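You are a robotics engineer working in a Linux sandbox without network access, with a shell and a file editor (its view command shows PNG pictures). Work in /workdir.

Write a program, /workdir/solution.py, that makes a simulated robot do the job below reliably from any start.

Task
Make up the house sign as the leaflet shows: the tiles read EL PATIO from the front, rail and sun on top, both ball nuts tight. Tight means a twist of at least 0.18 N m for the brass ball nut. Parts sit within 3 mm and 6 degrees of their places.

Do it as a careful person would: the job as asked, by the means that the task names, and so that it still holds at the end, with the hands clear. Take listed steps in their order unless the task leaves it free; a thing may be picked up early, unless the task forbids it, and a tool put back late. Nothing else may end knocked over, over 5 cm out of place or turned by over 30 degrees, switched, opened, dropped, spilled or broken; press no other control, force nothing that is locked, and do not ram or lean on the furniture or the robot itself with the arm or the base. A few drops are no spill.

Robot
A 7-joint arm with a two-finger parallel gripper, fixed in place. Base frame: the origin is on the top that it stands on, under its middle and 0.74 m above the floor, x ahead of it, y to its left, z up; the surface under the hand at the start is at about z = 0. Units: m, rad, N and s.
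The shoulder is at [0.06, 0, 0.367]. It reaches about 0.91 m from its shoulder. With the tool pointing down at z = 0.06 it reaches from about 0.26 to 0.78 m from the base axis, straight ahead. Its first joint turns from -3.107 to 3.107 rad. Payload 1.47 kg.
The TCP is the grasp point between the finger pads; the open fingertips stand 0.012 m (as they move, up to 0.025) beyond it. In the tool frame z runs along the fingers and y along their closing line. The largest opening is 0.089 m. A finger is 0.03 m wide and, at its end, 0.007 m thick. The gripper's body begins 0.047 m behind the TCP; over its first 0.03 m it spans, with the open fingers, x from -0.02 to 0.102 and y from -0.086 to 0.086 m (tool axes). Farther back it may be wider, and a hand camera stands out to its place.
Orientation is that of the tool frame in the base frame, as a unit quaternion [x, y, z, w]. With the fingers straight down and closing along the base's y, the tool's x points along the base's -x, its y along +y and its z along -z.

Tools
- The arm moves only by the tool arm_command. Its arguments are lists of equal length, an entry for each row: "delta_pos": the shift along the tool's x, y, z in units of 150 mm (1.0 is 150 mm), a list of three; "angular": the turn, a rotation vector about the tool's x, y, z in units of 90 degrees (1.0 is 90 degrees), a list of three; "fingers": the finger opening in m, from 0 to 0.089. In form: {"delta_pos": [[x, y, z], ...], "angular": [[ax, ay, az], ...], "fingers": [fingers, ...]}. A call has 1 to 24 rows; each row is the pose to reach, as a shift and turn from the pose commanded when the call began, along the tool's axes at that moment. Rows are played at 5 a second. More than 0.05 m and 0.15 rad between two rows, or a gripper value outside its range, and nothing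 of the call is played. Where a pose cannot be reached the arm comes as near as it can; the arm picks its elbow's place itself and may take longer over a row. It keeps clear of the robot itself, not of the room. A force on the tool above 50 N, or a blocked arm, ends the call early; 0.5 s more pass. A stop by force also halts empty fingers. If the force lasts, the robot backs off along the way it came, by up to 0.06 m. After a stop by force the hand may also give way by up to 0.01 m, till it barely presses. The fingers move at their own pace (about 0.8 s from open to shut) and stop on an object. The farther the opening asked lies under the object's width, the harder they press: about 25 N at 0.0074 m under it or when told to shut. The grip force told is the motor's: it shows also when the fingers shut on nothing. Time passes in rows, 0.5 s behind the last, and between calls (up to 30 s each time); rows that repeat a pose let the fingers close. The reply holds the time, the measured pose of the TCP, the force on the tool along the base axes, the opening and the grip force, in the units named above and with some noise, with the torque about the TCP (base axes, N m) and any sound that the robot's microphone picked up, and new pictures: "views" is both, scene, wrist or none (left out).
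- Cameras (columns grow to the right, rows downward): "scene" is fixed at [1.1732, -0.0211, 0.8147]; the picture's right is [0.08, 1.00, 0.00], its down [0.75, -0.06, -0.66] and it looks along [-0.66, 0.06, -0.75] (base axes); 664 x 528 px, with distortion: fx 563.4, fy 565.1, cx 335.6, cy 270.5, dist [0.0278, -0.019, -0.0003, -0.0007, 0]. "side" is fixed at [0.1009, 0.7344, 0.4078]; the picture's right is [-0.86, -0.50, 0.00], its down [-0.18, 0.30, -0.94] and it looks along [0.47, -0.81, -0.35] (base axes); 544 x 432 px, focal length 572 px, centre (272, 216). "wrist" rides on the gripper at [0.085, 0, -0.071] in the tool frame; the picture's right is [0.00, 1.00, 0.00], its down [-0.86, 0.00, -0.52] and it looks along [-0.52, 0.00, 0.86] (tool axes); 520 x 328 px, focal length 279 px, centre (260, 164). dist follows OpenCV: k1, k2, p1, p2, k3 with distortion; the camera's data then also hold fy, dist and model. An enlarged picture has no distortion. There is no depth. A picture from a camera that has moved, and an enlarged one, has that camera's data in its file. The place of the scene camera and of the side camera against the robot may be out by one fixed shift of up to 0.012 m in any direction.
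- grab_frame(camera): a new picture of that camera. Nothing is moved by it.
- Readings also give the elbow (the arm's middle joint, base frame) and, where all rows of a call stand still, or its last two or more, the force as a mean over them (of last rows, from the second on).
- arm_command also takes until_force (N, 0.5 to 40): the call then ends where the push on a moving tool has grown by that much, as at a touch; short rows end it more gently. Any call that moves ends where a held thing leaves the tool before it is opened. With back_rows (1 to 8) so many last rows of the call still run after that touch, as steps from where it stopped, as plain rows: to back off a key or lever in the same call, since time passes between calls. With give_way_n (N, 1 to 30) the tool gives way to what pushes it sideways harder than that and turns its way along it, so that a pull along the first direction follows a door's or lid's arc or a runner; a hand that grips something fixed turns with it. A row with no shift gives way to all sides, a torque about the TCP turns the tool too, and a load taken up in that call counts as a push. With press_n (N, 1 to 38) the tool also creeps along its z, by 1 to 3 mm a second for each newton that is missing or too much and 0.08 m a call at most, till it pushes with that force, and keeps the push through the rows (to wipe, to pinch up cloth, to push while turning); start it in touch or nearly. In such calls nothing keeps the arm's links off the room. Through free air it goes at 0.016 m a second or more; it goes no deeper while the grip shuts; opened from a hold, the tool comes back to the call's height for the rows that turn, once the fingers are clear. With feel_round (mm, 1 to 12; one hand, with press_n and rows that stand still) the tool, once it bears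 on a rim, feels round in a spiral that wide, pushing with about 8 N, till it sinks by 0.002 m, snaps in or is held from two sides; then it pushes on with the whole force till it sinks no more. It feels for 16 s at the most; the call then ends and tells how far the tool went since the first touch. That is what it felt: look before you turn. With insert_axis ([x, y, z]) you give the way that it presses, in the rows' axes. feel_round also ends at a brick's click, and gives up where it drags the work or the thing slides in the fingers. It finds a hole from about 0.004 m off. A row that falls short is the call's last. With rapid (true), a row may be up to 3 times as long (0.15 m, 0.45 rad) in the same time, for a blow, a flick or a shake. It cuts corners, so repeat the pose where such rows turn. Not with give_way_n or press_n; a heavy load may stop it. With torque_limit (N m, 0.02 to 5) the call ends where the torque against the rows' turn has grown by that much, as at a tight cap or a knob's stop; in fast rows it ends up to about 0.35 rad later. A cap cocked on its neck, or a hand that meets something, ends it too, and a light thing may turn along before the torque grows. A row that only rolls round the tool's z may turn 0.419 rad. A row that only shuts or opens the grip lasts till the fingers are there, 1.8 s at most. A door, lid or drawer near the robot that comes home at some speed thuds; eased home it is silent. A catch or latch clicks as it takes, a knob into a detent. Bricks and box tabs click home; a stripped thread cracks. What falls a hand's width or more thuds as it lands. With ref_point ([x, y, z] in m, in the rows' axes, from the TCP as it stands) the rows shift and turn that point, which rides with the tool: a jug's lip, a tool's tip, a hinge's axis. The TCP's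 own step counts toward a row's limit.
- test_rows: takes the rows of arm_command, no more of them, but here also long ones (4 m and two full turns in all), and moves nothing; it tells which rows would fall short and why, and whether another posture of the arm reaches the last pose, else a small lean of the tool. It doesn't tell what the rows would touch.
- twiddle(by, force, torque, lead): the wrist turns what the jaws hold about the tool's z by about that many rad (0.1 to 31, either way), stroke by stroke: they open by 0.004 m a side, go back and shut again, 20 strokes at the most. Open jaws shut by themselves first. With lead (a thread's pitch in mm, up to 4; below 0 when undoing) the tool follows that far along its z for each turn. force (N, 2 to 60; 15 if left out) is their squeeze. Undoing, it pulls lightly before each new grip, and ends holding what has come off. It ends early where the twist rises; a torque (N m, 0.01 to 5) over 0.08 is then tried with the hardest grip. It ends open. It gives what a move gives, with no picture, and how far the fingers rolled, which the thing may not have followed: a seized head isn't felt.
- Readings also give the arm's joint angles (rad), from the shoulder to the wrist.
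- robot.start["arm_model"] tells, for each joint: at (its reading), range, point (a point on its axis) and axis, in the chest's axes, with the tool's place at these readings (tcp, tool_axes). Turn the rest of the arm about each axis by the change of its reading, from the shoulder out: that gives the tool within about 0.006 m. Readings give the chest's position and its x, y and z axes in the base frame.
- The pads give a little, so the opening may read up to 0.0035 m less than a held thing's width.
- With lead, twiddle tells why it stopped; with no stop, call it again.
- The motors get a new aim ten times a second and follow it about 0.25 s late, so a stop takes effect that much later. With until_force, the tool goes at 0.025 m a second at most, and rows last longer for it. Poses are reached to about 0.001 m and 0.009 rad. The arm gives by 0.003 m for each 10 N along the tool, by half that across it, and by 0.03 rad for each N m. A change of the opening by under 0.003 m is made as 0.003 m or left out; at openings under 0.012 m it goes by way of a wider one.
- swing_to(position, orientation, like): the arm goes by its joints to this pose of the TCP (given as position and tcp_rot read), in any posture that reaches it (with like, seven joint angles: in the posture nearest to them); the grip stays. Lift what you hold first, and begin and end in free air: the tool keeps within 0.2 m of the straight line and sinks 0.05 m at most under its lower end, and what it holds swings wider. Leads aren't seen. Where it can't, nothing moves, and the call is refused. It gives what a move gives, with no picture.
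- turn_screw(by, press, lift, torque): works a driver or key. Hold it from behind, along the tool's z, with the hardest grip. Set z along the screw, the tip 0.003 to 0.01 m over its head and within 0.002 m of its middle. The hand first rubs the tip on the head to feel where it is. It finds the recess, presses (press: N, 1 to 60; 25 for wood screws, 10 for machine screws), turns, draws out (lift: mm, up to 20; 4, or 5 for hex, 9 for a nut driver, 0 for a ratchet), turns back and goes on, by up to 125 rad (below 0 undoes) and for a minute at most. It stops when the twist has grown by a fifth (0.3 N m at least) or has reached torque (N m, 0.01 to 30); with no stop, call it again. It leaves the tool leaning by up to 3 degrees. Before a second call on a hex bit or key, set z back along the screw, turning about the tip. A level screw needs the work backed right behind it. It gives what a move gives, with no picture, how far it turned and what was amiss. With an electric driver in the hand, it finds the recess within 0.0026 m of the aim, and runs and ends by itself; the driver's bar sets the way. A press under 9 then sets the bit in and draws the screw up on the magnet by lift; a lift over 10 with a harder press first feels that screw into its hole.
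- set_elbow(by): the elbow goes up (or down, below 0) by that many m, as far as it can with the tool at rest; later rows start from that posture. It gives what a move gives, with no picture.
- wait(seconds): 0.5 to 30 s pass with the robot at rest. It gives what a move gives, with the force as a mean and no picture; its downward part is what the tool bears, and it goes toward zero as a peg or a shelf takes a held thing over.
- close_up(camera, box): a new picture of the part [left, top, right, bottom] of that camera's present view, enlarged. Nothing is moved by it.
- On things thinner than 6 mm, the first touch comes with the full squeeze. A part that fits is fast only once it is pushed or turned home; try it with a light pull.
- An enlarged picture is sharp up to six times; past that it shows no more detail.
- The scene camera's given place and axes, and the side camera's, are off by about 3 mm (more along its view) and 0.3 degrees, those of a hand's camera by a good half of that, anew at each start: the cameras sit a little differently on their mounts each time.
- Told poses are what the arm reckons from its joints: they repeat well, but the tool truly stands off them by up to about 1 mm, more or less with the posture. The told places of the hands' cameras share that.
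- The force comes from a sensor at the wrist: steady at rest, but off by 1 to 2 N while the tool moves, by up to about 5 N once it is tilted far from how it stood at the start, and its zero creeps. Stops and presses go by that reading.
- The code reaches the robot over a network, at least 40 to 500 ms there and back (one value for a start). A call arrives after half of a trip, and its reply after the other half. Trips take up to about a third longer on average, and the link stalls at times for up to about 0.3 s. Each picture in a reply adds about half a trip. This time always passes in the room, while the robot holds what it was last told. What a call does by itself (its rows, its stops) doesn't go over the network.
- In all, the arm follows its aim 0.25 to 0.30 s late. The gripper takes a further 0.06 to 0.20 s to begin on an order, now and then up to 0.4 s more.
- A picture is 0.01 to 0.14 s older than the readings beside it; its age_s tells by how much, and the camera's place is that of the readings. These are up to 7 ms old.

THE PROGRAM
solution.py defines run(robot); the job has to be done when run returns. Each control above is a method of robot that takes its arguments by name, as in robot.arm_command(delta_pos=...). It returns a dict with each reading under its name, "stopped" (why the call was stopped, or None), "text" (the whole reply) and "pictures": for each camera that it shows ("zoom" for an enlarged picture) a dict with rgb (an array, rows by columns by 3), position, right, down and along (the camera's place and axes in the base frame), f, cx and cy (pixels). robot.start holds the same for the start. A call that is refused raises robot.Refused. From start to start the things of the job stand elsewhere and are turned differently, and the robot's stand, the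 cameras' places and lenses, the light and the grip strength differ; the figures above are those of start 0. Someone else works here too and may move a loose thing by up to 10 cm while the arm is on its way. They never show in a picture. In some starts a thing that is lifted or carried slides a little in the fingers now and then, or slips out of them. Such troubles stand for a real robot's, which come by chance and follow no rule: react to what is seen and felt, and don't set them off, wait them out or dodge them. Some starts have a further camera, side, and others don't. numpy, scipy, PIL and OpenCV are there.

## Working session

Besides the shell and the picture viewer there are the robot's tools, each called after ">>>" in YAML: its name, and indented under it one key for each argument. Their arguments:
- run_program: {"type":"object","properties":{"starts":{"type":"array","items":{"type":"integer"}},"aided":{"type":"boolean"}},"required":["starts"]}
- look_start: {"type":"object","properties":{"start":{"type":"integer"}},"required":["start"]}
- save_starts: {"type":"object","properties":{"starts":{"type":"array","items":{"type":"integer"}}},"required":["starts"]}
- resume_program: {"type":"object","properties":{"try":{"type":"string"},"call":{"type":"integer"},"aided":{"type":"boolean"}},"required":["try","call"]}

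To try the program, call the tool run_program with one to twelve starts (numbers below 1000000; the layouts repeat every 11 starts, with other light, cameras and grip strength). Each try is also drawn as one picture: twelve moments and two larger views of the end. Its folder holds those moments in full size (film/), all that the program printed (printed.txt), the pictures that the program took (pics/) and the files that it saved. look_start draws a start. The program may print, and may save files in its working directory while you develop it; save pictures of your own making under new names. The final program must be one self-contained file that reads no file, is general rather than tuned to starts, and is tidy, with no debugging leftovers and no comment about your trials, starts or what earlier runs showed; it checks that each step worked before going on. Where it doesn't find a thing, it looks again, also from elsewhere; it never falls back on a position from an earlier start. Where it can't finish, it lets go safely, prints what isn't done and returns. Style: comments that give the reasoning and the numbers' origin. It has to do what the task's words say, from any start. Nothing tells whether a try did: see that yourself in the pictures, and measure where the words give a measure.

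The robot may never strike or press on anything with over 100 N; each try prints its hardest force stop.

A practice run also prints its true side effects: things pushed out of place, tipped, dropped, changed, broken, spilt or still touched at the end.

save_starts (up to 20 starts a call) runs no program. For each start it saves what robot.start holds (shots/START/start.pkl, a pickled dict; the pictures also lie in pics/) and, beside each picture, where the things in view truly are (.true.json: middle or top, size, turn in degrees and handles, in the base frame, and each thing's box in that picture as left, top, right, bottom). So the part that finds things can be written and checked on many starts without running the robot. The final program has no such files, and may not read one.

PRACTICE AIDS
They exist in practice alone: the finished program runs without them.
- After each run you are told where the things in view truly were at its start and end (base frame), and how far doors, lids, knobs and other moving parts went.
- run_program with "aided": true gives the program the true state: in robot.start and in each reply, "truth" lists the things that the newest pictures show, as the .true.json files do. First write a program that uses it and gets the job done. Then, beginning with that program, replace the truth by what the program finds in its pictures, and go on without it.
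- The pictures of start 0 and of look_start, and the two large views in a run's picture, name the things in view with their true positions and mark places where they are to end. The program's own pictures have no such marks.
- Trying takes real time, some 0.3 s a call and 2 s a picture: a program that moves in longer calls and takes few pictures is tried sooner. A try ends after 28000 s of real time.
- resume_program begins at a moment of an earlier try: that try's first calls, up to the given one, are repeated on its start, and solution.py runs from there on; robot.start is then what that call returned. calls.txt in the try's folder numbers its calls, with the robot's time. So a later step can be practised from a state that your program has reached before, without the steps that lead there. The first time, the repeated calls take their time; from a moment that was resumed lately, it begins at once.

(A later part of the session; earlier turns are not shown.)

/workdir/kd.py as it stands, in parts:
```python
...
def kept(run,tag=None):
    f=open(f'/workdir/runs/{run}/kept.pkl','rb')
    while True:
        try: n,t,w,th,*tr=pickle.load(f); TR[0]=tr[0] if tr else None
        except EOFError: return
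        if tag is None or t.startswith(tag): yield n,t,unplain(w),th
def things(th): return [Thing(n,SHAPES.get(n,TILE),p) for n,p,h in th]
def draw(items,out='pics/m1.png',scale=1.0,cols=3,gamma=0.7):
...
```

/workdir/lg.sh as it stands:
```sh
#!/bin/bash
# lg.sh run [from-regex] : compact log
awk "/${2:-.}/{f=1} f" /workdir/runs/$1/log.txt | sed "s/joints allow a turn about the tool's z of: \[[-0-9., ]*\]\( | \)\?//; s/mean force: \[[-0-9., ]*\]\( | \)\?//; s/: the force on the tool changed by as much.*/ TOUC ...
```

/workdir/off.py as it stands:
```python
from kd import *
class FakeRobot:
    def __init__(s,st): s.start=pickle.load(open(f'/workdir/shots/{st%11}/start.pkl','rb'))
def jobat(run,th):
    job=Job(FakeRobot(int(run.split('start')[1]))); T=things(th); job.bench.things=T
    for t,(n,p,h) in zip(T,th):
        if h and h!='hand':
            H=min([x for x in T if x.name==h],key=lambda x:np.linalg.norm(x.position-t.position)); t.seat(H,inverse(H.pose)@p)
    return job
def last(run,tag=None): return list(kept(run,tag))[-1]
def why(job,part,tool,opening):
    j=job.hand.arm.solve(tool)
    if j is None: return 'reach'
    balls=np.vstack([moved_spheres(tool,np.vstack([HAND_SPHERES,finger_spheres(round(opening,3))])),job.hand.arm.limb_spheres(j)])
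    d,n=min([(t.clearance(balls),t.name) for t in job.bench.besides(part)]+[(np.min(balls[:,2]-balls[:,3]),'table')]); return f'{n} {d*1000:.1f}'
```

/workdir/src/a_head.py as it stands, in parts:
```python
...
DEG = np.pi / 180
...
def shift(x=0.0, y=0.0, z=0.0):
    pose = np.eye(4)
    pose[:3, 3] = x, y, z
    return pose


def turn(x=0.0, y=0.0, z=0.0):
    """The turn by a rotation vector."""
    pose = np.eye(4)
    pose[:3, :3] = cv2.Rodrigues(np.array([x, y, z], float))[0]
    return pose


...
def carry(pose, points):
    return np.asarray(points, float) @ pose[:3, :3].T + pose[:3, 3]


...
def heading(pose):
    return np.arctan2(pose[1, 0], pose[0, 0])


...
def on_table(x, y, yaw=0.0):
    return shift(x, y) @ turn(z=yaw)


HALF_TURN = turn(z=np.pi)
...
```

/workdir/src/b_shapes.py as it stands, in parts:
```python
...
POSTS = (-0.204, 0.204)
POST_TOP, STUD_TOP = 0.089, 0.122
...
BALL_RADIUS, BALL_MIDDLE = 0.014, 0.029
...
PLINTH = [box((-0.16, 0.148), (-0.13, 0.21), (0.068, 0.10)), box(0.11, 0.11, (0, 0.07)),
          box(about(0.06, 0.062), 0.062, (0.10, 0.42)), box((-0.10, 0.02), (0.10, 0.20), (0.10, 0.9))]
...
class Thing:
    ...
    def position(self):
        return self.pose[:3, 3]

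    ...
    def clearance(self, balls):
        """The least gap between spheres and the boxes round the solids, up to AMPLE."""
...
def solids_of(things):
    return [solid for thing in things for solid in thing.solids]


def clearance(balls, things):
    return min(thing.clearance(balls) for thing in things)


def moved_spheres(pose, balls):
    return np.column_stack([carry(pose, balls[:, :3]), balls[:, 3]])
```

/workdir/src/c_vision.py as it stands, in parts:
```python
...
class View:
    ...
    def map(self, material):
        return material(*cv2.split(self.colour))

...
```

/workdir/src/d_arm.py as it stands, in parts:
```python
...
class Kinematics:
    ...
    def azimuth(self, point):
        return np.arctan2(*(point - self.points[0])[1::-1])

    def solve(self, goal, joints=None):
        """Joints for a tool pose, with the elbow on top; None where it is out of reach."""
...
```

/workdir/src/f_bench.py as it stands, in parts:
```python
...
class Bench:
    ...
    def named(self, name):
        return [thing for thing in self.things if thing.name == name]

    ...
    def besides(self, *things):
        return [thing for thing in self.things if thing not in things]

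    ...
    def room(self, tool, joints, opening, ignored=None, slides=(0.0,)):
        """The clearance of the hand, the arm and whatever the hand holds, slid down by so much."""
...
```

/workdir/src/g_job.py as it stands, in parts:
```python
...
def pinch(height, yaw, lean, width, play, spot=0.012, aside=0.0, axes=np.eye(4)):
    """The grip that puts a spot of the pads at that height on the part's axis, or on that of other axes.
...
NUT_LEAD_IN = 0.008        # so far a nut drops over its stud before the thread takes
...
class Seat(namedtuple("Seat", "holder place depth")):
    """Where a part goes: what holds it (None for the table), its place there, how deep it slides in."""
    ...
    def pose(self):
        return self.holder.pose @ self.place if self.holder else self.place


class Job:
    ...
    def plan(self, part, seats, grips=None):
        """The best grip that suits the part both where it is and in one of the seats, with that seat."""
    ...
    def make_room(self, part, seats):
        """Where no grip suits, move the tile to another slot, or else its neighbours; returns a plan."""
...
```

>>> run_program:
  starts: [50,51,52,53,54,55,56,57,58,59,60]

```text
start 50: the program ran to its end; ended at 1048 s after 440 calls; force stops 0; side effects: none; picture: runs/018_start50/film.png
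truly, at the start (base frame, m): lemon tile middle [0.72, -0.393, 0.05], turned 162.0 degrees; letter e tile middle [0.303, 0.247, 0.05], turned 112.0 degrees; letter l tile middle [0.773, -0.315, 0.05], turned 162.0 degrees; flower tile middle [0.229, 0.19, 0.05], turned 112.0 degrees; letter p tile middle [0.34, 0.154, 0.05], turned 112.0 degrees; letter a tile middle [0.725, -0.3, 0.05], turned 162.0 degrees; letter t tile middle [0.247, 0.144, 0.05], turned 112.0 degrees; letter i tile middle [0.673, -0.377, 0.05], turned 162.0 degrees; letter o tile middle [0.678, -0.284, 0.05], turned 162.0 degrees; lemon tile middle [0.321, 0.2, 0.05], turned 112.0 degrees; top rail middle [0.564, -0.026, 0.016], turned -32.0 degrees; sun crest middle [0.229, -0.069, 0.044], turned 163.0 degrees; brass ball nut middle [0.596, -0.422, 0.022], turned 57.0 degrees; brass ball nut middle [0.204, 0.082, 0.022], turned 130.0 degrees; house sign leaflet middle [0.368, -0.391, 0.133], turned 135.0 degrees; crest stand middle [0.229, -0.069, 0.013], turned 163.0 degrees
truly, at the end (base frame, m): lemon tile middle [0.359, -0.005, 0.06], turned 135.0 degrees; letter e tile middle [0.576, -0.222, 0.06], turned 135.0 degrees; letter l tile middle [0.549, -0.195, 0.06], turned 135.0 degrees; flower tile middle [0.521, -0.168, 0.06], turned 135.0 degrees; letter p tile middle [0.494, -0.141, 0.06], turned 135.0 degrees; letter a tile middle [0.467, -0.114, 0.06], turned 135.0 degrees; letter t tile middle [0.44, -0.087, 0.06], turned 135.0 degrees; letter i tile middle [0.413, -0.06, 0.06], turned 135.0 degrees; letter o tile middle [0.385, -0.032, 0.06], turned 135.0 degrees; lemon tile middle [0.603, -0.249, 0.06], turned 135.0 degrees; top rail middle [0.48, -0.127, 0.105], turned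 -45.0 degrees; sun crest middle [0.48, -0.127, 0.139], turned 135.0 degrees; brass ball nut middle [0.625, -0.271, 0.128], turned 170.0 degrees; brass ball nut middle [0.337, 0.017, 0.128], turned 14.0 degrees; crest stand middle [0.229, -0.069, 0.013], turned 163.0 degrees; tile stand middle [0.28, 0.184, 0.013], turned 112.0 degrees
The sign is made up.
real 888 cpu 27 calls 440

start 51: the program ran to its end; ended at 1001 s after 439 calls; force stops 0; side effects: none; picture: runs/018_start51/film.png
truly, at the start (base frame, m): lemon tile middle [0.712, -0.342, 0.05], turned 142.0 degrees; letter e tile middle [0.286, 0.298, 0.05], turned 113.0 degrees; letter l tile middle [0.787, -0.286, 0.05], turned 142.0 degrees; flower tile middle [0.213, 0.24, 0.05], turned 113.0 degrees; letter p tile middle [0.325, 0.205, 0.05], turned 113.0 degrees; letter a tile middle [0.747, -0.255, 0.05], turned 142.0 degrees; letter t tile middle [0.232, 0.194, 0.05], turned 113.0 degrees; letter i tile middle [0.673, -0.311, 0.05], turned 142.0 degrees; letter o tile middle [0.708, -0.225, 0.05], turned 142.0 degrees; lemon tile middle [0.306, 0.252, 0.05], turned 113.0 degrees; top rail middle [0.582, 0.031, 0.016], turned -57.0 degrees; sun crest middle [0.295, -0.086, 0.044], turned 116.0 degrees; brass ball nut middle [0.557, -0.316, 0.022], turned 111.0 degrees; brass ball nut middle [0.229, 0.003, 0.022], turned 155.0 degrees; tile stand middle [0.264, 0.234, 0.013], turned 113.0 degrees; crest stand middle [0.295, -0.086, 0.013], turned 116.0 degrees
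truly, at the end (base frame, m): lemon tile middle [0.359, 0.066, 0.06], turned 135.0 degrees; letter e tile middle [0.576, -0.151, 0.06], turned 135.0 degrees; letter l tile middle [0.549, -0.125, 0.06], turned 135.0 degrees; flower tile middle [0.521, -0.097, 0.06], turned 135.0 degrees; letter p tile middle [0.494, -0.07, 0.06], turned 135.0 degrees; letter a tile middle [0.467, -0.043, 0.06], turned 135.0 degrees; letter t tile middle [0.44, -0.016, 0.06], turned 135.0 degrees; letter i tile middle [0.413, 0.011, 0.06], turned 135.0 degrees; letter o tile middle [0.386, 0.039, 0.06], turned 135.0 degrees; lemon tile middle [0.603, -0.179, 0.06], turned 135.0 degrees; top rail middle [0.481, -0.056, 0.105], turned -45.0 degrees; sun crest middle [0.481, -0.056, 0.139], turned 135.0 degrees; brass ball nut middle [0.625, -0.201, 0.129], turned -127.0 degrees; brass ball nut middle [0.337, 0.088, 0.128], turned -87.0 degrees; crest stand middle [0.295, -0.086, 0.013], turned 116.0 degrees; tile stand middle [0.264, 0.234, 0.013], turned 113.0 degrees
The sign is made up.
real 909 cpu 25 calls 439

start 52: the program ran to its end; ended at 828 s after 406 calls; force stops 0; side effects: none; picture: runs/018_start52/film.png
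truly, at the start (base frame, m): lemon tile middle [0.653, -0.391, 0.05], turned 150.0 degrees; letter e tile middle [0.27, 0.22, 0.05], turned 128.0 degrees; letter l tile middle [0.72, -0.325, 0.05], turned 150.0 degrees; flower tile middle [0.215, 0.145, 0.05], turned 128.0 degrees; letter p tile middle [0.332, 0.141, 0.05], turned 128.0 degrees; letter a tile middle [0.677, -0.3, 0.05], turned 150.0 degrees; letter t tile middle [0.246, 0.105, 0.05], turned 128.0 degrees; letter i tile middle [0.61, -0.366, 0.05], turned 150.0 degrees; letter o tile middle [0.633, -0.275, 0.05], turned 150.0 degrees; lemon tile middle [0.301, 0.181, 0.05], turned 128.0 degrees; top rail middle [0.572, -0.082, 0.016], turned 134.0 degrees; sun crest middle [0.231, -0.102, 0.044], turned 153.0 degrees; brass ball nut middle [0.485, -0.516, 0.022], turned 136.0 degrees; brass ball nut middle [0.191, 0.052, 0.022], turned 155.0 degrees; tile stand middle [0.266, 0.153, 0.013], turned 128.0 degrees; crest stand middle [0.231, -0.102, 0.013], turned 153.0 degrees
truly, at the end (base frame, m): lemon tile middle [0.323, -0.04, 0.06], turned 135.0 degrees; letter e tile middle [0.54, -0.258, 0.06], turned 135.0 degrees; letter l tile middle [0.513, -0.23, 0.06], turned 135.0 degrees; flower tile middle [0.486, -0.203, 0.06], turned 135.0 degrees; letter p tile middle [0.459, -0.176, 0.06], turned 135.0 degrees; letter a tile middle [0.431, -0.149, 0.06], turned 135.0 degrees; letter t tile middle [0.405, -0.122, 0.06], turned 135.0 degrees; letter i tile middle [0.377, -0.095, 0.06], turned 135.0 degrees; letter o tile middle [0.35, -0.068, 0.06], turned 135.0 degrees; lemon tile middle [0.567, -0.285, 0.06], turned 135.0 degrees; top rail middle [0.445, -0.162, 0.105], turned 135.0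 degrees; sun crest middle [0.231, -0.102, 0.044], turned 153.0 degrees; brass ball nut middle [0.59, -0.307, 0.128], turned -103.0 degrees; brass ball nut middle [0.133, 0.117, 0.022], turned 154.0 degrees; tile stand middle [0.266, 0.153, 0.013], turned 128.0 degrees; crest stand middle [0.231, -0.102, 0.013], turned 153.0 degrees
The nut is tried again: the fingers missed it.
Stopped: there is no way to grip the nut. Not done: nut, sun.
real 788 cpu 66 calls 406

start 53: the program ran to its end; ended at 1053 s after 476 calls; force stops 0; side effects: none; picture: runs/018_start53/film.png
truly, at the start (base frame, m): lemon tile middle [0.723, -0.334, 0.05], turned 131.0 degrees; letter e tile middle [0.294, 0.237, 0.05], turned 128.0 degrees; letter l tile middle [0.807, -0.293, 0.05], turned 131.0 degrees; flower tile middle [0.239, 0.162, 0.05], turned 128.0 degrees; letter p tile middle [0.356, 0.158, 0.05], turned 128.0 degrees; letter a tile middle [0.774, -0.256, 0.05], turned 131.0 degrees; letter t tile middle [0.27, 0.122, 0.05], turned 128.0 degrees; letter i tile middle [0.69, -0.296, 0.05], turned 131.0 degrees; letter o tile middle [0.741, -0.218, 0.05], turned 131.0 degrees; lemon tile middle [0.325, 0.197, 0.05], turned 128.0 degrees; top rail middle [0.574, 0.062, 0.016], turned 141.0 degrees; sun crest middle [0.343, -0.047, 0.044], turned 129.0 degrees; brass ball nut middle [0.567, -0.285, 0.022], turned 68.0 degrees; brass ball nut middle [0.241, 0.069, 0.022], turned 122.0 degrees; tile stand middle [0.29, 0.17, 0.013], turned 128.0 degrees; crest stand middle [0.343, -0.047, 0.013], turned 129.0 degrees
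truly, at the end (base frame, m): lemon tile middle [0.394, 0.03, 0.06], turned 135.0 degrees; letter e tile middle [0.611, -0.187, 0.06], turned 135.0 degrees; letter l tile middle [0.584, -0.16, 0.06], turned 135.0 degrees; flower tile middle [0.558, -0.133, 0.06], turned 135.0 degrees; letter p tile middle [0.53, -0.105, 0.06], turned 135.0 degrees; letter a tile middle [0.503, -0.078, 0.06], turned 135.0 degrees; letter t tile middle [0.476, -0.051, 0.06], turned 135.0 degrees; letter i tile middle [0.449, -0.024, 0.06], turned 135.0 degrees; letter o tile middle [0.421, 0.003, 0.06], turned 135.0 degrees; lemon tile middle [0.639, -0.214, 0.06], turned 135.0 degrees; top rail middle [0.516, -0.092, 0.105], turned 135.0 degrees; sun crest middle [0.516, -0.092, 0.139], turned 135.0 degrees; brass ball nut middle [0.66, -0.236, 0.128], turned -176.0 degrees; brass ball nut middle [0.372, 0.052, 0.129], turned -113.0 degrees; crest stand middle [0.343, -0.047, 0.013], turned 129.0 degrees; tile stand middle [0.289, 0.17, 0.013], turned 128.0 degrees
The sign is made up.
real 968 cpu 24 calls 476

start 54: the program ran to its end; ended at 1144 s after 452 calls; force stops 0; side effects: none; picture: runs/018_start54/film.png
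truly, at the start (base frame, m): lemon tile middle [0.751, -0.325, 0.05], turned 151.0 degrees; letter e tile middle [0.246, 0.235, 0.05], turned 158.0 degrees; letter l tile middle [0.816, -0.259, 0.05], turned 151.0 degrees; flower tile middle [0.235, 0.143, 0.05], turned 158.0 degrees; letter p tile middle [0.339, 0.198, 0.05], turned 158.0 degrees; letter a tile middle [0.773, -0.235, 0.05], turned 151.0 degrees; letter t tile middle [0.282, 0.124, 0.05], turned 158.0 degrees; letter i tile middle [0.707, -0.301, 0.05], turned 151.0 degrees; letter o tile middle [0.729, -0.21, 0.05], turned 151.0 degrees; lemon tile middle [0.292, 0.217, 0.05], turned 158.0 degrees; top rail middle [0.68, -0.043, 0.016], turned -46.0 degrees; sun crest middle [0.254, -0.085, 0.044], turned 135.0 degrees; brass ball nut middle [0.538, -0.341, 0.022], turned 118.0 degrees; brass ball nut middle [0.333, -0.024, 0.022], turned 153.0 degrees; house sign leaflet middle [0.349, -0.357, 0.133], turned 137.0 degrees
truly, at the end (base frame, m): lemon tile middle [0.393, 0.031, 0.06], turned 135.0 degrees; letter e tile middle [0.611, -0.187, 0.06], turned 135.0 degrees; letter l tile middle [0.584, -0.16, 0.06], turned 135.0 degrees; flower tile middle [0.557, -0.133, 0.06], turned 135.0 degrees; letter p tile middle [0.53, -0.105, 0.06], turned 135.0 degrees; letter a tile middle [0.503, -0.078, 0.06], turned 135.0 degrees; letter t tile middle [0.476, -0.051, 0.06], turned 135.0 degrees; letter i tile middle [0.449, -0.024, 0.06], turned 135.0 degrees; letter o tile middle [0.421, 0.003, 0.06], turned 135.0 degrees; lemon tile middle [0.639, -0.214, 0.06], turned 135.0 degrees; top rail middle [0.516, -0.091, 0.105], turned -45.0 degrees; sun crest middle [0.516, -0.092, 0.139], turned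 135.0 degrees; brass ball nut middle [0.66, -0.236, 0.129], turned -125.0 degrees; brass ball nut middle [0.372, 0.052, 0.128], turned -87.0 degrees; crest stand middle [0.254, -0.085, 0.013], turned 135.0 degrees; tile stand middle [0.275, 0.175, 0.013], turned 158.0 degrees
The sign is made up.
real 935 cpu 19 calls 452

start 55: the program ran to its end; ended at 1338 s after 469 calls; force stops 0; side effects: none; picture: runs/018_start55/film.png
truly, at the start (base frame, m): lemon tile middle [0.787, -0.217, 0.05], turned 150.0 degrees; letter e tile middle [0.303, 0.238, 0.05], turned 147.0 degrees; letter l tile middle [0.854, -0.151, 0.05], turned 150.0 degrees; flower tile middle [0.276, 0.149, 0.05], turned 147.0 degrees; letter p tile middle [0.388, 0.185, 0.05], turned 147.0 degrees; letter a tile middle [0.811, -0.126, 0.05], turned 150.0 degrees; letter t tile middle [0.318, 0.122, 0.05], turned 147.0 degrees; letter i tile middle [0.744, -0.192, 0.05], turned 150.0 degrees; letter o tile middle [0.767, -0.101, 0.05], turned 150.0 degrees; lemon tile middle [0.345, 0.211, 0.05], turned 147.0 degrees; top rail middle [0.509, 0.161, 0.016], turned 134.0 degrees; sun crest middle [0.368, -0.041, 0.044], turned 107.0 degrees; brass ball nut middle [0.575, -0.337, 0.022], turned 173.0 degrees; brass ball nut middle [0.221, 0.114, 0.022], turned 166.0 degrees; crest stand middle [0.368, -0.041, 0.013], turned 107.0 degrees; tile stand middle [0.321, 0.174, 0.013], turned 147.0 degrees
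truly, at the end (base frame, m): lemon tile middle [0.394, 0.101, 0.06], turned 135.0 degrees; letter e tile middle [0.611, -0.116, 0.06], turned 135.0 degrees; letter l tile middle [0.584, -0.089, 0.06], turned 135.0 degrees; flower tile middle [0.557, -0.062, 0.06], turned 135.0 degrees; letter p tile middle [0.53, -0.034, 0.06], turned 135.0 degrees; letter a tile middle [0.503, -0.007, 0.06], turned 135.0 degrees; letter t tile middle [0.475, 0.02, 0.06], turned 135.0 degrees; letter i tile middle [0.449, 0.047, 0.06], turned 135.0 degrees; letter o tile middle [0.421, 0.074, 0.06], turned 135.0 degrees; lemon tile middle [0.639, -0.143, 0.06], turned 135.0 degrees; top rail middle [0.516, -0.021, 0.105], turned 135.0 degrees; sun crest middle [0.517, -0.021, 0.139], turned 135.0 degrees; brass ball nut middle [0.66, -0.165, 0.128], turned -79.0 degrees; brass ball nut middle [0.372, 0.123, 0.128], turned -85.0 degrees; crest stand middle [0.368, -0.04, 0.013], turned 107.0 degrees; tile stand middle [0.321, 0.174, 0.013], turned 147.0 degrees
The nut is tried again: the fingers missed it.
The sign is made up.
real 1073 cpu 26 calls 469

start 56: the program ran to its end; ended at 1097 s after 443 calls; force stops 0; side effects: none; picture: runs/018_start56/film.png
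truly, at the start (base frame, m): lemon tile middle [0.675, -0.263, 0.05], turned 132.0 degrees; letter e tile middle [0.215, 0.362, 0.05], turned 167.0 degrees; letter l tile middle [0.758, -0.221, 0.05], turned 132.0 degrees; flower tile middle [0.219, 0.268, 0.05], turned 167.0 degrees; letter p tile middle [0.312, 0.339, 0.05], turned 167.0 degrees; letter a tile middle [0.725, -0.184, 0.05], turned 132.0 degrees; letter t tile middle [0.267, 0.257, 0.05], turned 167.0 degrees; letter i tile middle [0.641, -0.226, 0.05], turned 132.0 degrees; letter o tile middle [0.691, -0.147, 0.05], turned 132.0 degrees; lemon tile middle [0.264, 0.35, 0.05], turned 167.0 degrees; top rail middle [0.611, 0.118, 0.016], turned 139.0 degrees; sun crest middle [0.372, -0.031, 0.044], turned 121.0 degrees; brass ball nut middle [0.595, -0.258, 0.022], turned 147.0 degrees; brass ball nut middle [0.184, 0.087, 0.022], turned 130.0 degrees; tile stand middle [0.253, 0.306, 0.013], turned 167.0 degrees
truly, at the end (base frame, m): lemon tile middle [0.358, 0.136, 0.06], turned 135.0 degrees; letter e tile middle [0.576, -0.081, 0.06], turned 135.0 degrees; letter l tile middle [0.548, -0.054, 0.06], turned 135.0 degrees; flower tile middle [0.522, -0.027, 0.06], turned 135.0 degrees; letter p tile middle [0.495, 0.0, 0.06], turned 135.0 degrees; letter a tile middle [0.467, 0.028, 0.06], turned 135.0 degrees; letter t tile middle [0.44, 0.054, 0.06], turned 135.0 degrees; letter i tile middle [0.413, 0.082, 0.06], turned 135.0 degrees; letter o tile middle [0.386, 0.109, 0.06], turned 135.0 degrees; lemon tile middle [0.603, -0.108, 0.06], turned 135.0 degrees; top rail middle [0.48, 0.014, 0.105], turned 135.0 degrees; sun crest middle [0.48, 0.014, 0.139], turned 135.0 degrees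; brass ball nut middle [0.625, -0.13, 0.129], turned -91.0 degrees; brass ball nut middle [0.337, 0.158, 0.128], turned -109.0 degrees; crest stand middle [0.372, -0.031, 0.013], turned 121.0 degrees; tile stand middle [0.253, 0.306, 0.013], turned 167.0 degrees
The sign is made up.
real 906 cpu 25 calls 443

start 57: the program ran to its end; ended at 1119 s after 471 calls; force stops 0; side effects: none; picture: runs/018_start57/film.png
truly, at the start (base frame, m): lemon tile middle [0.749, -0.301, 0.05], turned 152.0 degrees; letter e tile middle [0.301, 0.284, 0.05], turned 126.0 degrees; letter l tile middle [0.814, -0.234, 0.05], turned 152.0 degrees; flower tile middle [0.243, 0.211, 0.05], turned 126.0 degrees; letter p tile middle [0.36, 0.204, 0.05], turned 126.0 degrees; letter a tile middle [0.77, -0.21, 0.05], turned 152.0 degrees; letter t tile middle [0.273, 0.171, 0.05], turned 126.0 degrees; letter i tile middle [0.705, -0.277, 0.05], turned 152.0 degrees; letter o tile middle [0.726, -0.186, 0.05], turned 152.0 degrees; lemon tile middle [0.331, 0.244, 0.05], turned 126.0 degrees; top rail middle [0.63, 0.066, 0.016], turned 140.0 degrees; sun crest middle [0.416, -0.038, 0.044], turned 152.0 degrees; brass ball nut middle [0.564, -0.379, 0.022], turned 172.0 degrees; brass ball nut middle [0.381, 0.081, 0.022], turned 138.0 degrees; house sign leaflet middle [0.285, -0.247, 0.133], turned 137.0 degrees
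truly, at the end (base frame, m): lemon tile middle [0.429, 0.065, 0.06], turned 135.0 degrees; letter e tile middle [0.646, -0.152, 0.06], turned 135.0 degrees; letter l tile middle [0.619, -0.124, 0.06], turned 135.0 degrees; flower tile middle [0.592, -0.097, 0.06], turned 135.0 degrees; letter p tile middle [0.565, -0.07, 0.06], turned 135.0 degrees; letter a tile middle [0.537, -0.043, 0.06], turned 135.0 degrees; letter t tile middle [0.51, -0.016, 0.06], turned 135.0 degrees; letter i tile middle [0.484, 0.011, 0.06], turned 135.0 degrees; letter o tile middle [0.456, 0.038, 0.06], turned 135.0 degrees; lemon tile middle [0.674, -0.179, 0.06], turned 135.0 degrees; top rail middle [0.551, -0.057, 0.105], turned 135.0 degrees; sun crest middle [0.551, -0.057, 0.139], turned 135.0 degrees; brass ball nut middle [0.696, -0.201, 0.128], turned -71.0 degrees; brass ball nut middle [0.407, 0.088, 0.128], turned -110.0 degrees; crest stand middle [0.416, -0.038, 0.013], turned 152.0 degrees; tile stand middle [0.748, -0.25, 0.013], turned 152.0 degrees
The sign is made up.
real 933 cpu 36 calls 471

start 58: the program ran to its end; ended at 1167 s after 459 calls; force stops 0; side effects: none; picture: runs/018_start58/film.png
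truly, at the start (base frame, m): lemon tile middle [0.7, -0.258, 0.05], turned 143.0 degrees; letter e tile middle [0.244, 0.295, 0.05], turned 142.0 degrees; letter l tile middle [0.774, -0.201, 0.05], turned 143.0 degrees; flower tile middle [0.209, 0.209, 0.05], turned 142.0 degrees; letter p tile middle [0.323, 0.234, 0.05], turned 142.0 degrees; letter a tile middle [0.734, -0.171, 0.05], turned 143.0 degrees; letter t tile middle [0.248, 0.178, 0.05], turned 142.0 degrees; letter i tile middle [0.66, -0.228, 0.05], turned 143.0 degrees; letter o tile middle [0.694, -0.141, 0.05], turned 143.0 degrees; lemon tile middle [0.284, 0.265, 0.05], turned 142.0 degrees; top rail middle [0.562, 0.136, 0.016], turned 130.0 degrees; sun crest middle [0.374, -0.002, 0.044], turned 108.0 degrees; brass ball nut middle [0.618, -0.279, 0.022], turned 40.0 degrees; brass ball nut middle [0.195, 0.009, 0.022], turned 109.0 degrees; house sign leaflet middle [0.342, -0.24, 0.133], turned 132.0 degrees
truly, at the end (base frame, m): lemon tile middle [0.394, 0.101, 0.06], turned 135.0 degrees; letter e tile middle [0.611, -0.116, 0.06], turned 135.0 degrees; letter l tile middle [0.584, -0.089, 0.06], turned 135.0 degrees; flower tile middle [0.557, -0.061, 0.06], turned 135.0 degrees; letter p tile middle [0.53, -0.034, 0.06], turned 135.0 degrees; letter a tile middle [0.502, -0.007, 0.06], turned 135.0 degrees; letter t tile middle [0.476, 0.02, 0.06], turned 135.0 degrees; letter i tile middle [0.449, 0.047, 0.06], turned 135.0 degrees; letter o tile middle [0.421, 0.074, 0.06], turned 135.0 degrees; lemon tile middle [0.639, -0.143, 0.06], turned 135.0 degrees; top rail middle [0.517, -0.021, 0.105], turned 135.0 degrees; sun crest middle [0.517, -0.021, 0.139], turned 135.0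 degrees; brass ball nut middle [0.66, -0.165, 0.128], turned 158.0 degrees; brass ball nut middle [0.372, 0.123, 0.128], turned -71.0 degrees; crest stand middle [0.375, -0.002, 0.013], turned 108.0 degrees; tile stand middle [0.256, 0.229, 0.013], turned 142.0 degrees
The sign is made up.
real 1026 cpu 36 calls 459

start 59: the program ran to its end; ended at 1160 s after 489 calls; force stops 0; side effects: none; picture: runs/018_start59/film.png
truly, at the start (base frame, m): lemon tile middle [0.695, -0.327, 0.05], turned 100.0 degrees; letter e tile middle [0.268, 0.235, 0.05], turned 126.0 degrees; letter l tile middle [0.788, -0.337, 0.05], turned 100.0 degrees; flower tile middle [0.211, 0.162, 0.05], turned 126.0 degrees; letter p tile middle [0.328, 0.155, 0.05], turned 126.0 degrees; letter a tile middle [0.779, -0.287, 0.05], turned 100.0 degrees; letter t tile middle [0.24, 0.121, 0.05], turned 126.0 degrees; letter i tile middle [0.687, -0.278, 0.05], turned 100.0 degrees; letter o tile middle [0.771, -0.238, 0.05], turned 100.0 degrees; lemon tile middle [0.298, 0.195, 0.05], turned 126.0 degrees; top rail middle [0.556, 0.047, 0.016], turned 133.0 degrees; sun crest middle [0.37, -0.063, 0.044], turned 128.0 degrees; brass ball nut middle [0.549, -0.314, 0.022], turned 47.0 degrees; brass ball nut middle [0.148, 0.058, 0.022], turned 141.0 degrees; crest stand middle [0.37, -0.063, 0.013], turned 128.0 degrees; house sign leaflet middle [0.277, -0.273, 0.133], turned 130.0 degrees
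truly, at the end (base frame, m): lemon tile middle [0.358, 0.066, 0.06], turned 135.0 degrees; letter e tile middle [0.576, -0.152, 0.06], turned 135.0 degrees; letter l tile middle [0.549, -0.124, 0.06], turned 135.0 degrees; flower tile middle [0.521, -0.097, 0.06], turned 135.0 degrees; letter p tile middle [0.494, -0.07, 0.06], turned 135.0 degrees; letter a tile middle [0.468, -0.043, 0.06], turned 135.0 degrees; letter t tile middle [0.44, -0.016, 0.06], turned 135.0 degrees; letter i tile middle [0.413, 0.011, 0.06], turned 135.0 degrees; letter o tile middle [0.386, 0.038, 0.06], turned 135.0 degrees; lemon tile middle [0.603, -0.178, 0.06], turned 135.0 degrees; top rail middle [0.48, -0.056, 0.105], turned 135.0 degrees; sun crest middle [0.481, -0.056, 0.139], turned 135.0 degrees; brass ball nut middle [0.625, -0.201, 0.128], turned 161.0 degrees; brass ball nut middle [0.337, 0.088, 0.128], turned -99.0 degrees; crest stand middle [0.37, -0.063, 0.013], turned 128.0 degrees; tile stand middle [0.262, 0.168, 0.013], turned 126.0 degrees
The sign is made up.
real 1055 cpu 68 calls 489

start 60: the program ran to its end; ended at 1352 s after 495 calls; force stops 0; side effects: none; picture: runs/018_start60/film.png
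truly, at the start (base frame, m): lemon tile middle [0.719, -0.29, 0.05], turned 102.0 degrees; letter e tile middle [0.306, 0.172, 0.05], turned 148.0 degrees; letter l tile middle [0.812, -0.295, 0.05], turned 102.0 degrees; flower tile middle [0.28, 0.082, 0.05], turned 148.0 degrees; letter p tile middle [0.391, 0.119, 0.05], turned 148.0 degrees; letter a tile middle [0.802, -0.246, 0.05], turned 102.0 degrees; letter t tile middle [0.323, 0.056, 0.05], turned 148.0 degrees; letter i tile middle [0.708, -0.241, 0.05], turned 102.0 degrees; letter o tile middle [0.791, -0.198, 0.05], turned 102.0 degrees; lemon tile middle [0.349, 0.146, 0.05], turned 148.0 degrees; top rail middle [0.555, 0.056, 0.016], turned -49.0 degrees; sun crest middle [0.397, -0.088, 0.044], turned 143.0 degrees; brass ball nut middle [0.628, -0.358, 0.022], turned 133.0 degrees; brass ball nut middle [0.253, -0.082, 0.022], turned 132.0 degrees; house sign leaflet middle [0.395, -0.343, 0.133], turned 129.0 degrees; crest stand middle [0.397, -0.088, 0.013], turned 143.0 degrees
truly, at the end (base frame, m): lemon tile middle [0.394, 0.031, 0.06], turned 135.0 degrees; letter e tile middle [0.611, -0.187, 0.06], turned 135.0 degrees; letter l tile middle [0.584, -0.159, 0.06], turned 135.0 degrees; flower tile middle [0.557, -0.132, 0.06], turned 135.0 degrees; letter p tile middle [0.53, -0.105, 0.06], turned 135.0 degrees; letter a tile middle [0.503, -0.078, 0.06], turned 135.0 degrees; letter t tile middle [0.475, -0.051, 0.06], turned 135.0 degrees; letter i tile middle [0.449, -0.024, 0.06], turned 135.0 degrees; letter o tile middle [0.421, 0.003, 0.06], turned 135.0 degrees; lemon tile middle [0.639, -0.214, 0.06], turned 135.0 degrees; top rail middle [0.516, -0.092, 0.105],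 turned -45.0 degrees; sun crest middle [0.517, -0.091, 0.139], turned 135.0 degrees; brass ball nut middle [0.66, -0.236, 0.128], turned -110.0 degrees; brass ball nut middle [0.372, 0.052, 0.128], turned -108.0 degrees; crest stand middle [0.397, -0.088, 0.013], turned 143.0 degrees; tile stand middle [0.325, 0.107, 0.013], turned 148.0 degrees
The nut is tried again: the fingers missed it.
The sign is made up.
real 1074 cpu 55 calls 495
```

```bash
cd /workdir && cp -r src bak/src_018; ./lg.sh 018_start52 'grip nut' 200 | grep -E 'again|settle|grip |refine|measure' | tail -14; cat > t_x.py <<'E'
from off import *
from collections import Counter
run='018_start52'
n,t,(views,pose),th=last(run,'settle')
draw([(v,PLINTH[:1],[]) for v in views]+[(last(run,'again')[2],PLINTH[:1],[])],cols=2,scale=1.3)
job=jobat(run,th)
for x in job.bench.things:
    if 'tile'not in x.name or 'stand' in x.name: print(x.name,x.position.round(3),round(heading(x.pose)/DEG))
nut=[x for x in job.bench.named('nut') if x.holder is None][0]; nut.place=on_table(0.133,0.117)
for lean in (30,40,50,60,65,-50,-60):
  for spot in (0.016,0.006):
    print(lean,spot,[why(job,nut,nut.pose@pinch(BALL_MIDDLE,yaw,lean,0.028,0.007,spot).pose,0.042) for yaw in (np.arange(120,250,15)+(180 if lean<0 else 0))])
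E
python3 t_x.py
```

```text
grip nut [ 3.1296 -0.     -0.2738] [0.0026 0.     0.0435] 0.028 [ 0.5895 -0.3073  0.114 ]
refine nut 1.0 [ 0.486  -0.5161  0.    ] -0.381
measure nut 0.6778 [1.5042 0.2813]
measure nut 0.9292 [-0.4361 -0.0304]
grip nut [ 3.0239  0.3981 -0.5332] [0.0009 0.0002 0.0316] 0.028 [ 0.3009 -0.0189  0.114 ]
refine nut 0.9818 [0.1917 0.0514 0.    ] 0.1511
again nut 0.9498 [0.134  0.1174] 0.0
settle nut [0.92 0.23 0.18 0.15 0.12 0.26 0.4  0.1  0.16 0.13 0.42 0.38 0.3  0.27 0.31 0.29 0.28 0.3 ] [0.1336 0.1166 0.0215] [0. 0. 1.]
    raise Trouble(f"there is no way to grip the {part.name}")
<run_path>.Trouble: there is no way to grip the nut
plinth [0. 0. 0.] 0
leaflet [ 0.263 -0.382  0.   ] 134
frame [ 0.445 -0.163  0.   ] 135
rail [ 0.445 -0.163  0.089] 135
tile stand [ 0.655 -0.34   0.   ] 150
tile stand [0.265 0.152 0.   ] 128
sun stand [ 0.229 -0.104  0.   ] 153
sun [ 0.229 -0.104  0.012] 153
nut [0.134 0.117 0.   ] 0
nut [ 0.59  -0.307  0.107] 135
30 0.016 ['reach', 'reach', 'reach', 'reach', 'reach', 'reach', 'reach', 'reach', 'reach']
30 0.006 ['reach', 'reach', 'reach', 'reach', 'reach', 'reach', 'reach', 'reach', 'reach']
40 0.016 ['reach', 'reach', 'reach', 'reach', 'reach', 'reach', 'reach', 'reach', 'reach']
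40 0.006 ['reach', 'reach', 'reach', 'reach', 'reach', 'reach', 'reach', 'reach', 'reach']
50 0.016 ['reach', 'reach', 'reach', 'reach', 'reach', 'reach', 'reach', 'reach', 'reach']
50 0.006 ['reach', 'reach', 'reach', 'reach', 'reach', 'reach', 'reach', 'reach', 'reach']
60 0.016 ['reach', 'reach', 'reach', 'reach', 'reach', 'reach', 'reach', 'reach', 'reach']
60 0.006 ['reach', 'reach', 'reach', 'reach', 'reach', 'reach', 'reach', 'reach', 'reach']
65 0.016 ['reach', 'reach', 'reach', 'reach', 'reach', 'reach', 'reach', 'reach', 'reach']
65 0.006 ['reach', 'reach', 'reach', 'reach', 'reach', 'reach', 'reach', 'reach', 'reach']
-50 0.016 ['plinth -30.3', 'plinth -28.6', 'plinth -18.2', 'tile stand -20.4', 'tile stand -20.1', 'tile stand -19.8', 'tile stand -19.8', 'plinth -28.6', 'plinth -30.3']
-50 0.006 ['plinth -27.1', 'plinth -25.3', 'plinth -13.8', 'tile stand -20.4', 'tile stand -15.8', 'tile stand -15.8', 'tile stand -15.8', 'plinth -23.2', 'plinth -27.1']
-60 0.016 ['table -35.1', 'table -35.1', 'table -35.1', 'table -35.1', 'table -35.1', 'table -35.1', 'table -35.1', 'table -35.1', 'table -35.1']
-60 0.006 ['table -30.1', 'table -30.1', 'table -30.1', 'table -30.1', 'table -30.1', 'table -30.1', 'table -30.1', 'table -30.1', 'table -30.1']
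```

View /workdir/pics/m1.png

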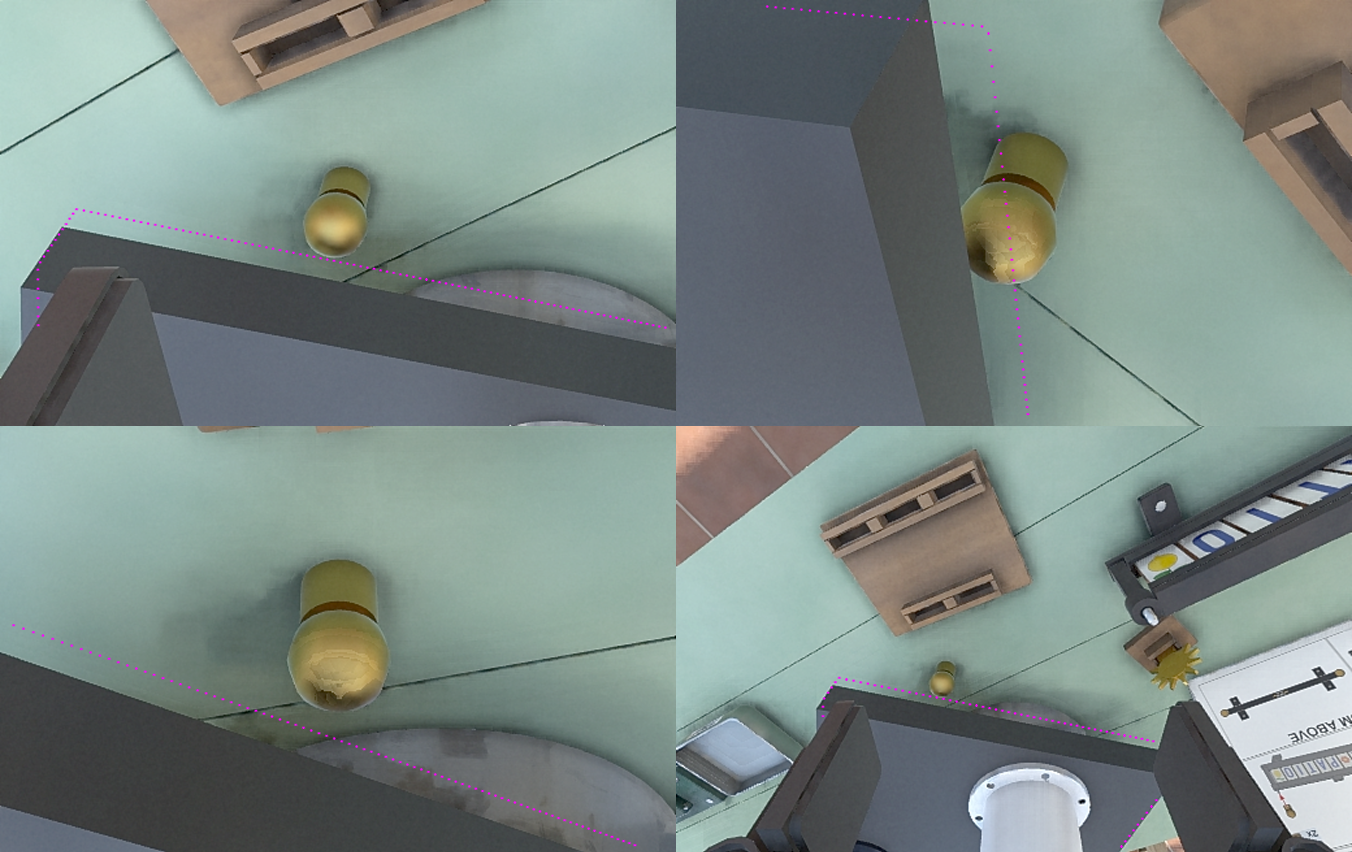

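```bash
cd /workdir && ./lg.sh 018_start59 'grip nut' 200 | grep -E 'grip nut|travel' | tail -14; cat > t_x.py <<'E'
from off import *
run='018_start52'
n,t,(views,pose),th=last(run,'settle')
job=jobat(run,th); arm=job.hand.arm
print(arm.lowest,arm.highest)
nut=[x for x in job.bench.named('nut') if x.holder is None][0]; nut.place=on_table(0.133,0.117)
rng=np.random.default_rng(0)
for lean in (30,45,60):
  for yaw in (135,160,180,200,225,250):
    tool=nut.pose@pinch(BALL_MIDDLE,yaw,lean,0.028,0.007,0.01).pose
    sols=[]
    for k in range(30):
        az=arm.azimuth(carry(tool,[0,0,-0.25])); j=arm.solve(tool,np.array([az,0.4,rng.uniform(-1,1),2.4,rng.uniform(-3,3),rng.uniform(-1.5,1.5),rng.uniform(-3,3)]))
        if j is not None and not any(np.abs(j-s).max()<0.3 for s in sols): sols.append(j)
    print(lean,yaw,[(s.round(2).tolist(),round(job.bench.room(tool,s,0.042,nut)*1000)) for s in sols[:3]])
E
python3 t_x.py
```

```text
grip nut [3.1416 0.     0.    ] [0.     0.     0.0318] 0.028 [ 0.6252 -0.2009  0.114 ]
travel 0.0 0.0 0.02 [ 0.5502 -0.3141  0.1418] [-0.5702  0.6073 -0.      1.7547  0.0001  0.7795 -0.5727]
travel 0.0 0.0 0.02 [ 0.6254 -0.2011  0.256 ] [-0.3418  0.4995 -0.      1.5716  0.0001  1.0705 -2.698 ]
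travel 0.0 0.0 0.02 [ 0.6252 -0.2009  0.2018] [-0.3416  0.5639 -0.      1.6335  0.      0.9442 -2.6978]
grip nut [ 3.0345 -0.     -0.8131] [0.0044 0.     0.0366] 0.028 [0.3367 0.0876 0.114 ]
travel 0.0 0.0 0.02 [0.2064 0.0579 0.1319] [ 0.2326 -0.1772  0.0013  2.9001  0.1453  0.9353  0.1176]
travel 0.04 0.0 0.02 [0.3337 0.0906 0.2611] [ 0.6589 -0.6372 -0.0019  2.8679 -0.657   0.9509 -1.2973]
travel 0.0 0.0 0.02 [0.3367 0.0876 0.2018] [ 0.3065 -0.4098 -0.0001  2.8376 -0.0001  0.7138 -2.0498]
travel 0.04 0.0 0.02 [ 0.3696 -0.0627  0.1667] [-0.2002 -0.1964 -0.0001  2.7868 -0.0001  0.5511  0.7115]
travel 0.0 0.0 0.02 [ 0.4807 -0.0565  0.2616] [-0.1334 -0.0666 -0.0002  2.3156 -0.0007  0.8918  0.6522]
travel 0.0 0.0 0.02 [ 0.6391 -0.0994  0.2011] [-0.1309  0.7264 -0.0015  1.3358 -0.1016  1.3231 -0.3568]
travel 0.0 0.0 0.02 [0.5047 0.0349 0.2011] [ 0.0987  0.2793 -0.0012  2.0366 -0.0475  1.0846 -0.1365]
[-2.9343 -1.9046 -2.9343  0.65   -2.9343 -1.5381 -2.9343] [2.9343 1.9395 2.9343 3.0391 2.9343 2.9867 2.9343]
30 135 [([-0.24, 0.63, -0.01, 2.84, -2.03, -0.29, -0.62], -26), ([0.55, 0.22, 0.0, 3.03, 1.53, 0.51, 2.92], -26)]
30 160 [([0.16, 0.66, -0.01, 2.61, -2.5, -0.42, -0.15], -22), ([-0.77, 0.51, 0.77, 3.04, -0.61, 0.28, -2.14], -22)]
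30 180 [([0.39, 0.68, 0.01, 2.49, -2.73, -0.5, -0.01], -8)]
30 200 [([0.64, 0.7, -0.02, 2.41, -2.86, -0.56, -0.01], -22)]
30 225 []
30 250 []
45 135 [([-0.28, 0.88, 0.0, 2.55, -2.42, -0.54, -0.27], -27), ([0.19, 0.4, 0.0, 2.91, 1.14, 0.7, 2.93], -27)]
45 160 [([0.1, 0.89, 0.0, 2.37, -2.63, -0.68, -0.08], -12), ([-0.42, 0.51, 0.58, 2.86, 0.21, 0.55, -2.81], -12)]
45 180 [([0.35, 0.91, 0.01, 2.25, -2.78, -0.76, -0.01], 3)]
45 200 [([0.59, 0.93, 0.0, 2.17, -2.91, -0.82, 0.02], -12)]
45 225 []
45 250 []
60 135 [([-0.33, 1.13, 0.02, 2.3, -2.58, -0.78, -0.16], -41)]
60 160 [([0.07, 1.13, -0.0, 2.14, -2.68, -0.93, -0.07], -4), ([1.49, -1.85, -2.2, 2.52, -1.22, 1.71, -1.78], -75)]
60 180 [([0.33, 1.15, 0.0, 2.02, -2.81, -1.02, -0.01], -6)]
60 200 [([0.58, 1.17, -0.0, 1.93, -2.92, -1.09, 0.01], 2)]
60 225 []
60 250 []
```

```bash
cd /workdir && nproc && cat > t_moved.py <<'E'
from off import *
import sys,time
from multiprocessing import Pool
what=sys.argv[1]; N=int(sys.argv[2])
def one(st):
    run=f'018_start{st}'; rng=np.random.default_rng(st)
    th=next(kept(run,'refine '+what))[3]; job=jobat(run,th); b=job.bench
    b.first_solids=solids_of(things(next(kept(run,'refine'))[3])[1:])
    frame,=b.named('frame'); out=[]
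    for part in b.named(what):
        p0=part.place
        if what=='nut':
            x=POSTS[0] if p0[1,3]<-0.2 else POSTS[1]
            seats=[Seat(frame, shift(x,0,STUD_TOP-NUT_LEAD_IN)@turn(z=yaw*DEG),NUT_LEAD_IN) for yaw in range(0,360,30)]
        else: seats=[Seat(frame, shift(z=POST_TOP) @ way, STUD_TOP - POST_TOP) for way in (np.eye(4), HALF_TURN)]
        k=0
        while k<N:
            a,r=rng.uniform(0,6.28),rng.uniform(0.04,0.10); part.place=shift(r*np.cos(a),r*np.sin(a))@p0@turn(z=rng.uniform(-.3,.3)*(what=='rail'))
            if clearance(moved_spheres(part.pose,part.spheres),b.besides(part))<0.004: continue
            k+=1; t=time.process_time(); res='ok'
            if job.plan(part,seats) is None:
                try: job.make_room(part,seats); res='park'
                except Trouble: res='FAIL'
            near=min((t_.clearance(moved_spheres(part.pose,part.spheres)),t_.name) for t_ in b.besides(part))
            out.append((st%11,res,part.position[:2].round(3).tolist(),round(time.process_time()-t),near[1],round(near[0]*1000)))
        part.place=p0
    return out
with Pool(8) as p: R=sum(p.map(one,range(50,61),1),[])
from collections import Counter
print(Counter(r[1] for r in R))
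for r in R:
    if r[1]!='ok': print(*r)
E
export OMP_NUM_THREADS=1 OPENBLAS_NUM_THREADS=1; time python3 t_moved.py nut 12; time python3 t_moved.py rail 8
```

```text
2
Counter({'ok': 243, 'FAIL': 21})
7 FAIL [0.134, 0.004] 30 plinth 10
7 FAIL [0.171, -0.072] 22 leaflet 8
8 FAIL [0.134, 0.001] 27 plinth 10
8 FAIL [0.141, 0.036] 25 plinth 17
8 FAIL [0.128, 0.06] 24 plinth 4
8 FAIL [0.132, 0.022] 22 plinth 7
8 FAIL [0.133, 0.104] 19 plinth 9
8 FAIL [0.13, 0.038] 24 plinth 6
8 FAIL [0.132, 0.048] 25 plinth 8
8 FAIL [0.174, -0.018] 20 plinth 27
8 FAIL [0.46, -0.562] 18 A tile 30
8 FAIL [0.449, -0.553] 18 leaflet 17
1 FAIL [0.134, 0.046] 25 plinth 10
1 FAIL [0.131, 0.032] 23 plinth 7
3 FAIL [0.195, -0.033] 23 leaflet 20
3 FAIL [0.161, -0.029] 23 plinth 25
3 FAIL [0.173, -0.037] 21 plinth 27
4 FAIL [0.167, -0.039] 24 leaflet 18
4 FAIL [0.12, 0.152] 20 plinth 25
4 FAIL [0.137, 0.1] 22 plinth 13
4 FAIL [0.141, 0.128] 22 plinth 17
Counter({'ok': 87, 'FAIL': 1})
2 FAIL [0.548, 0.05] 0 frame 5
real	9m12.828s
user	17m5.627s
sys	0m0.411s

real	0m3.097s
user	0m5.038s
sys	0m0.307s
```

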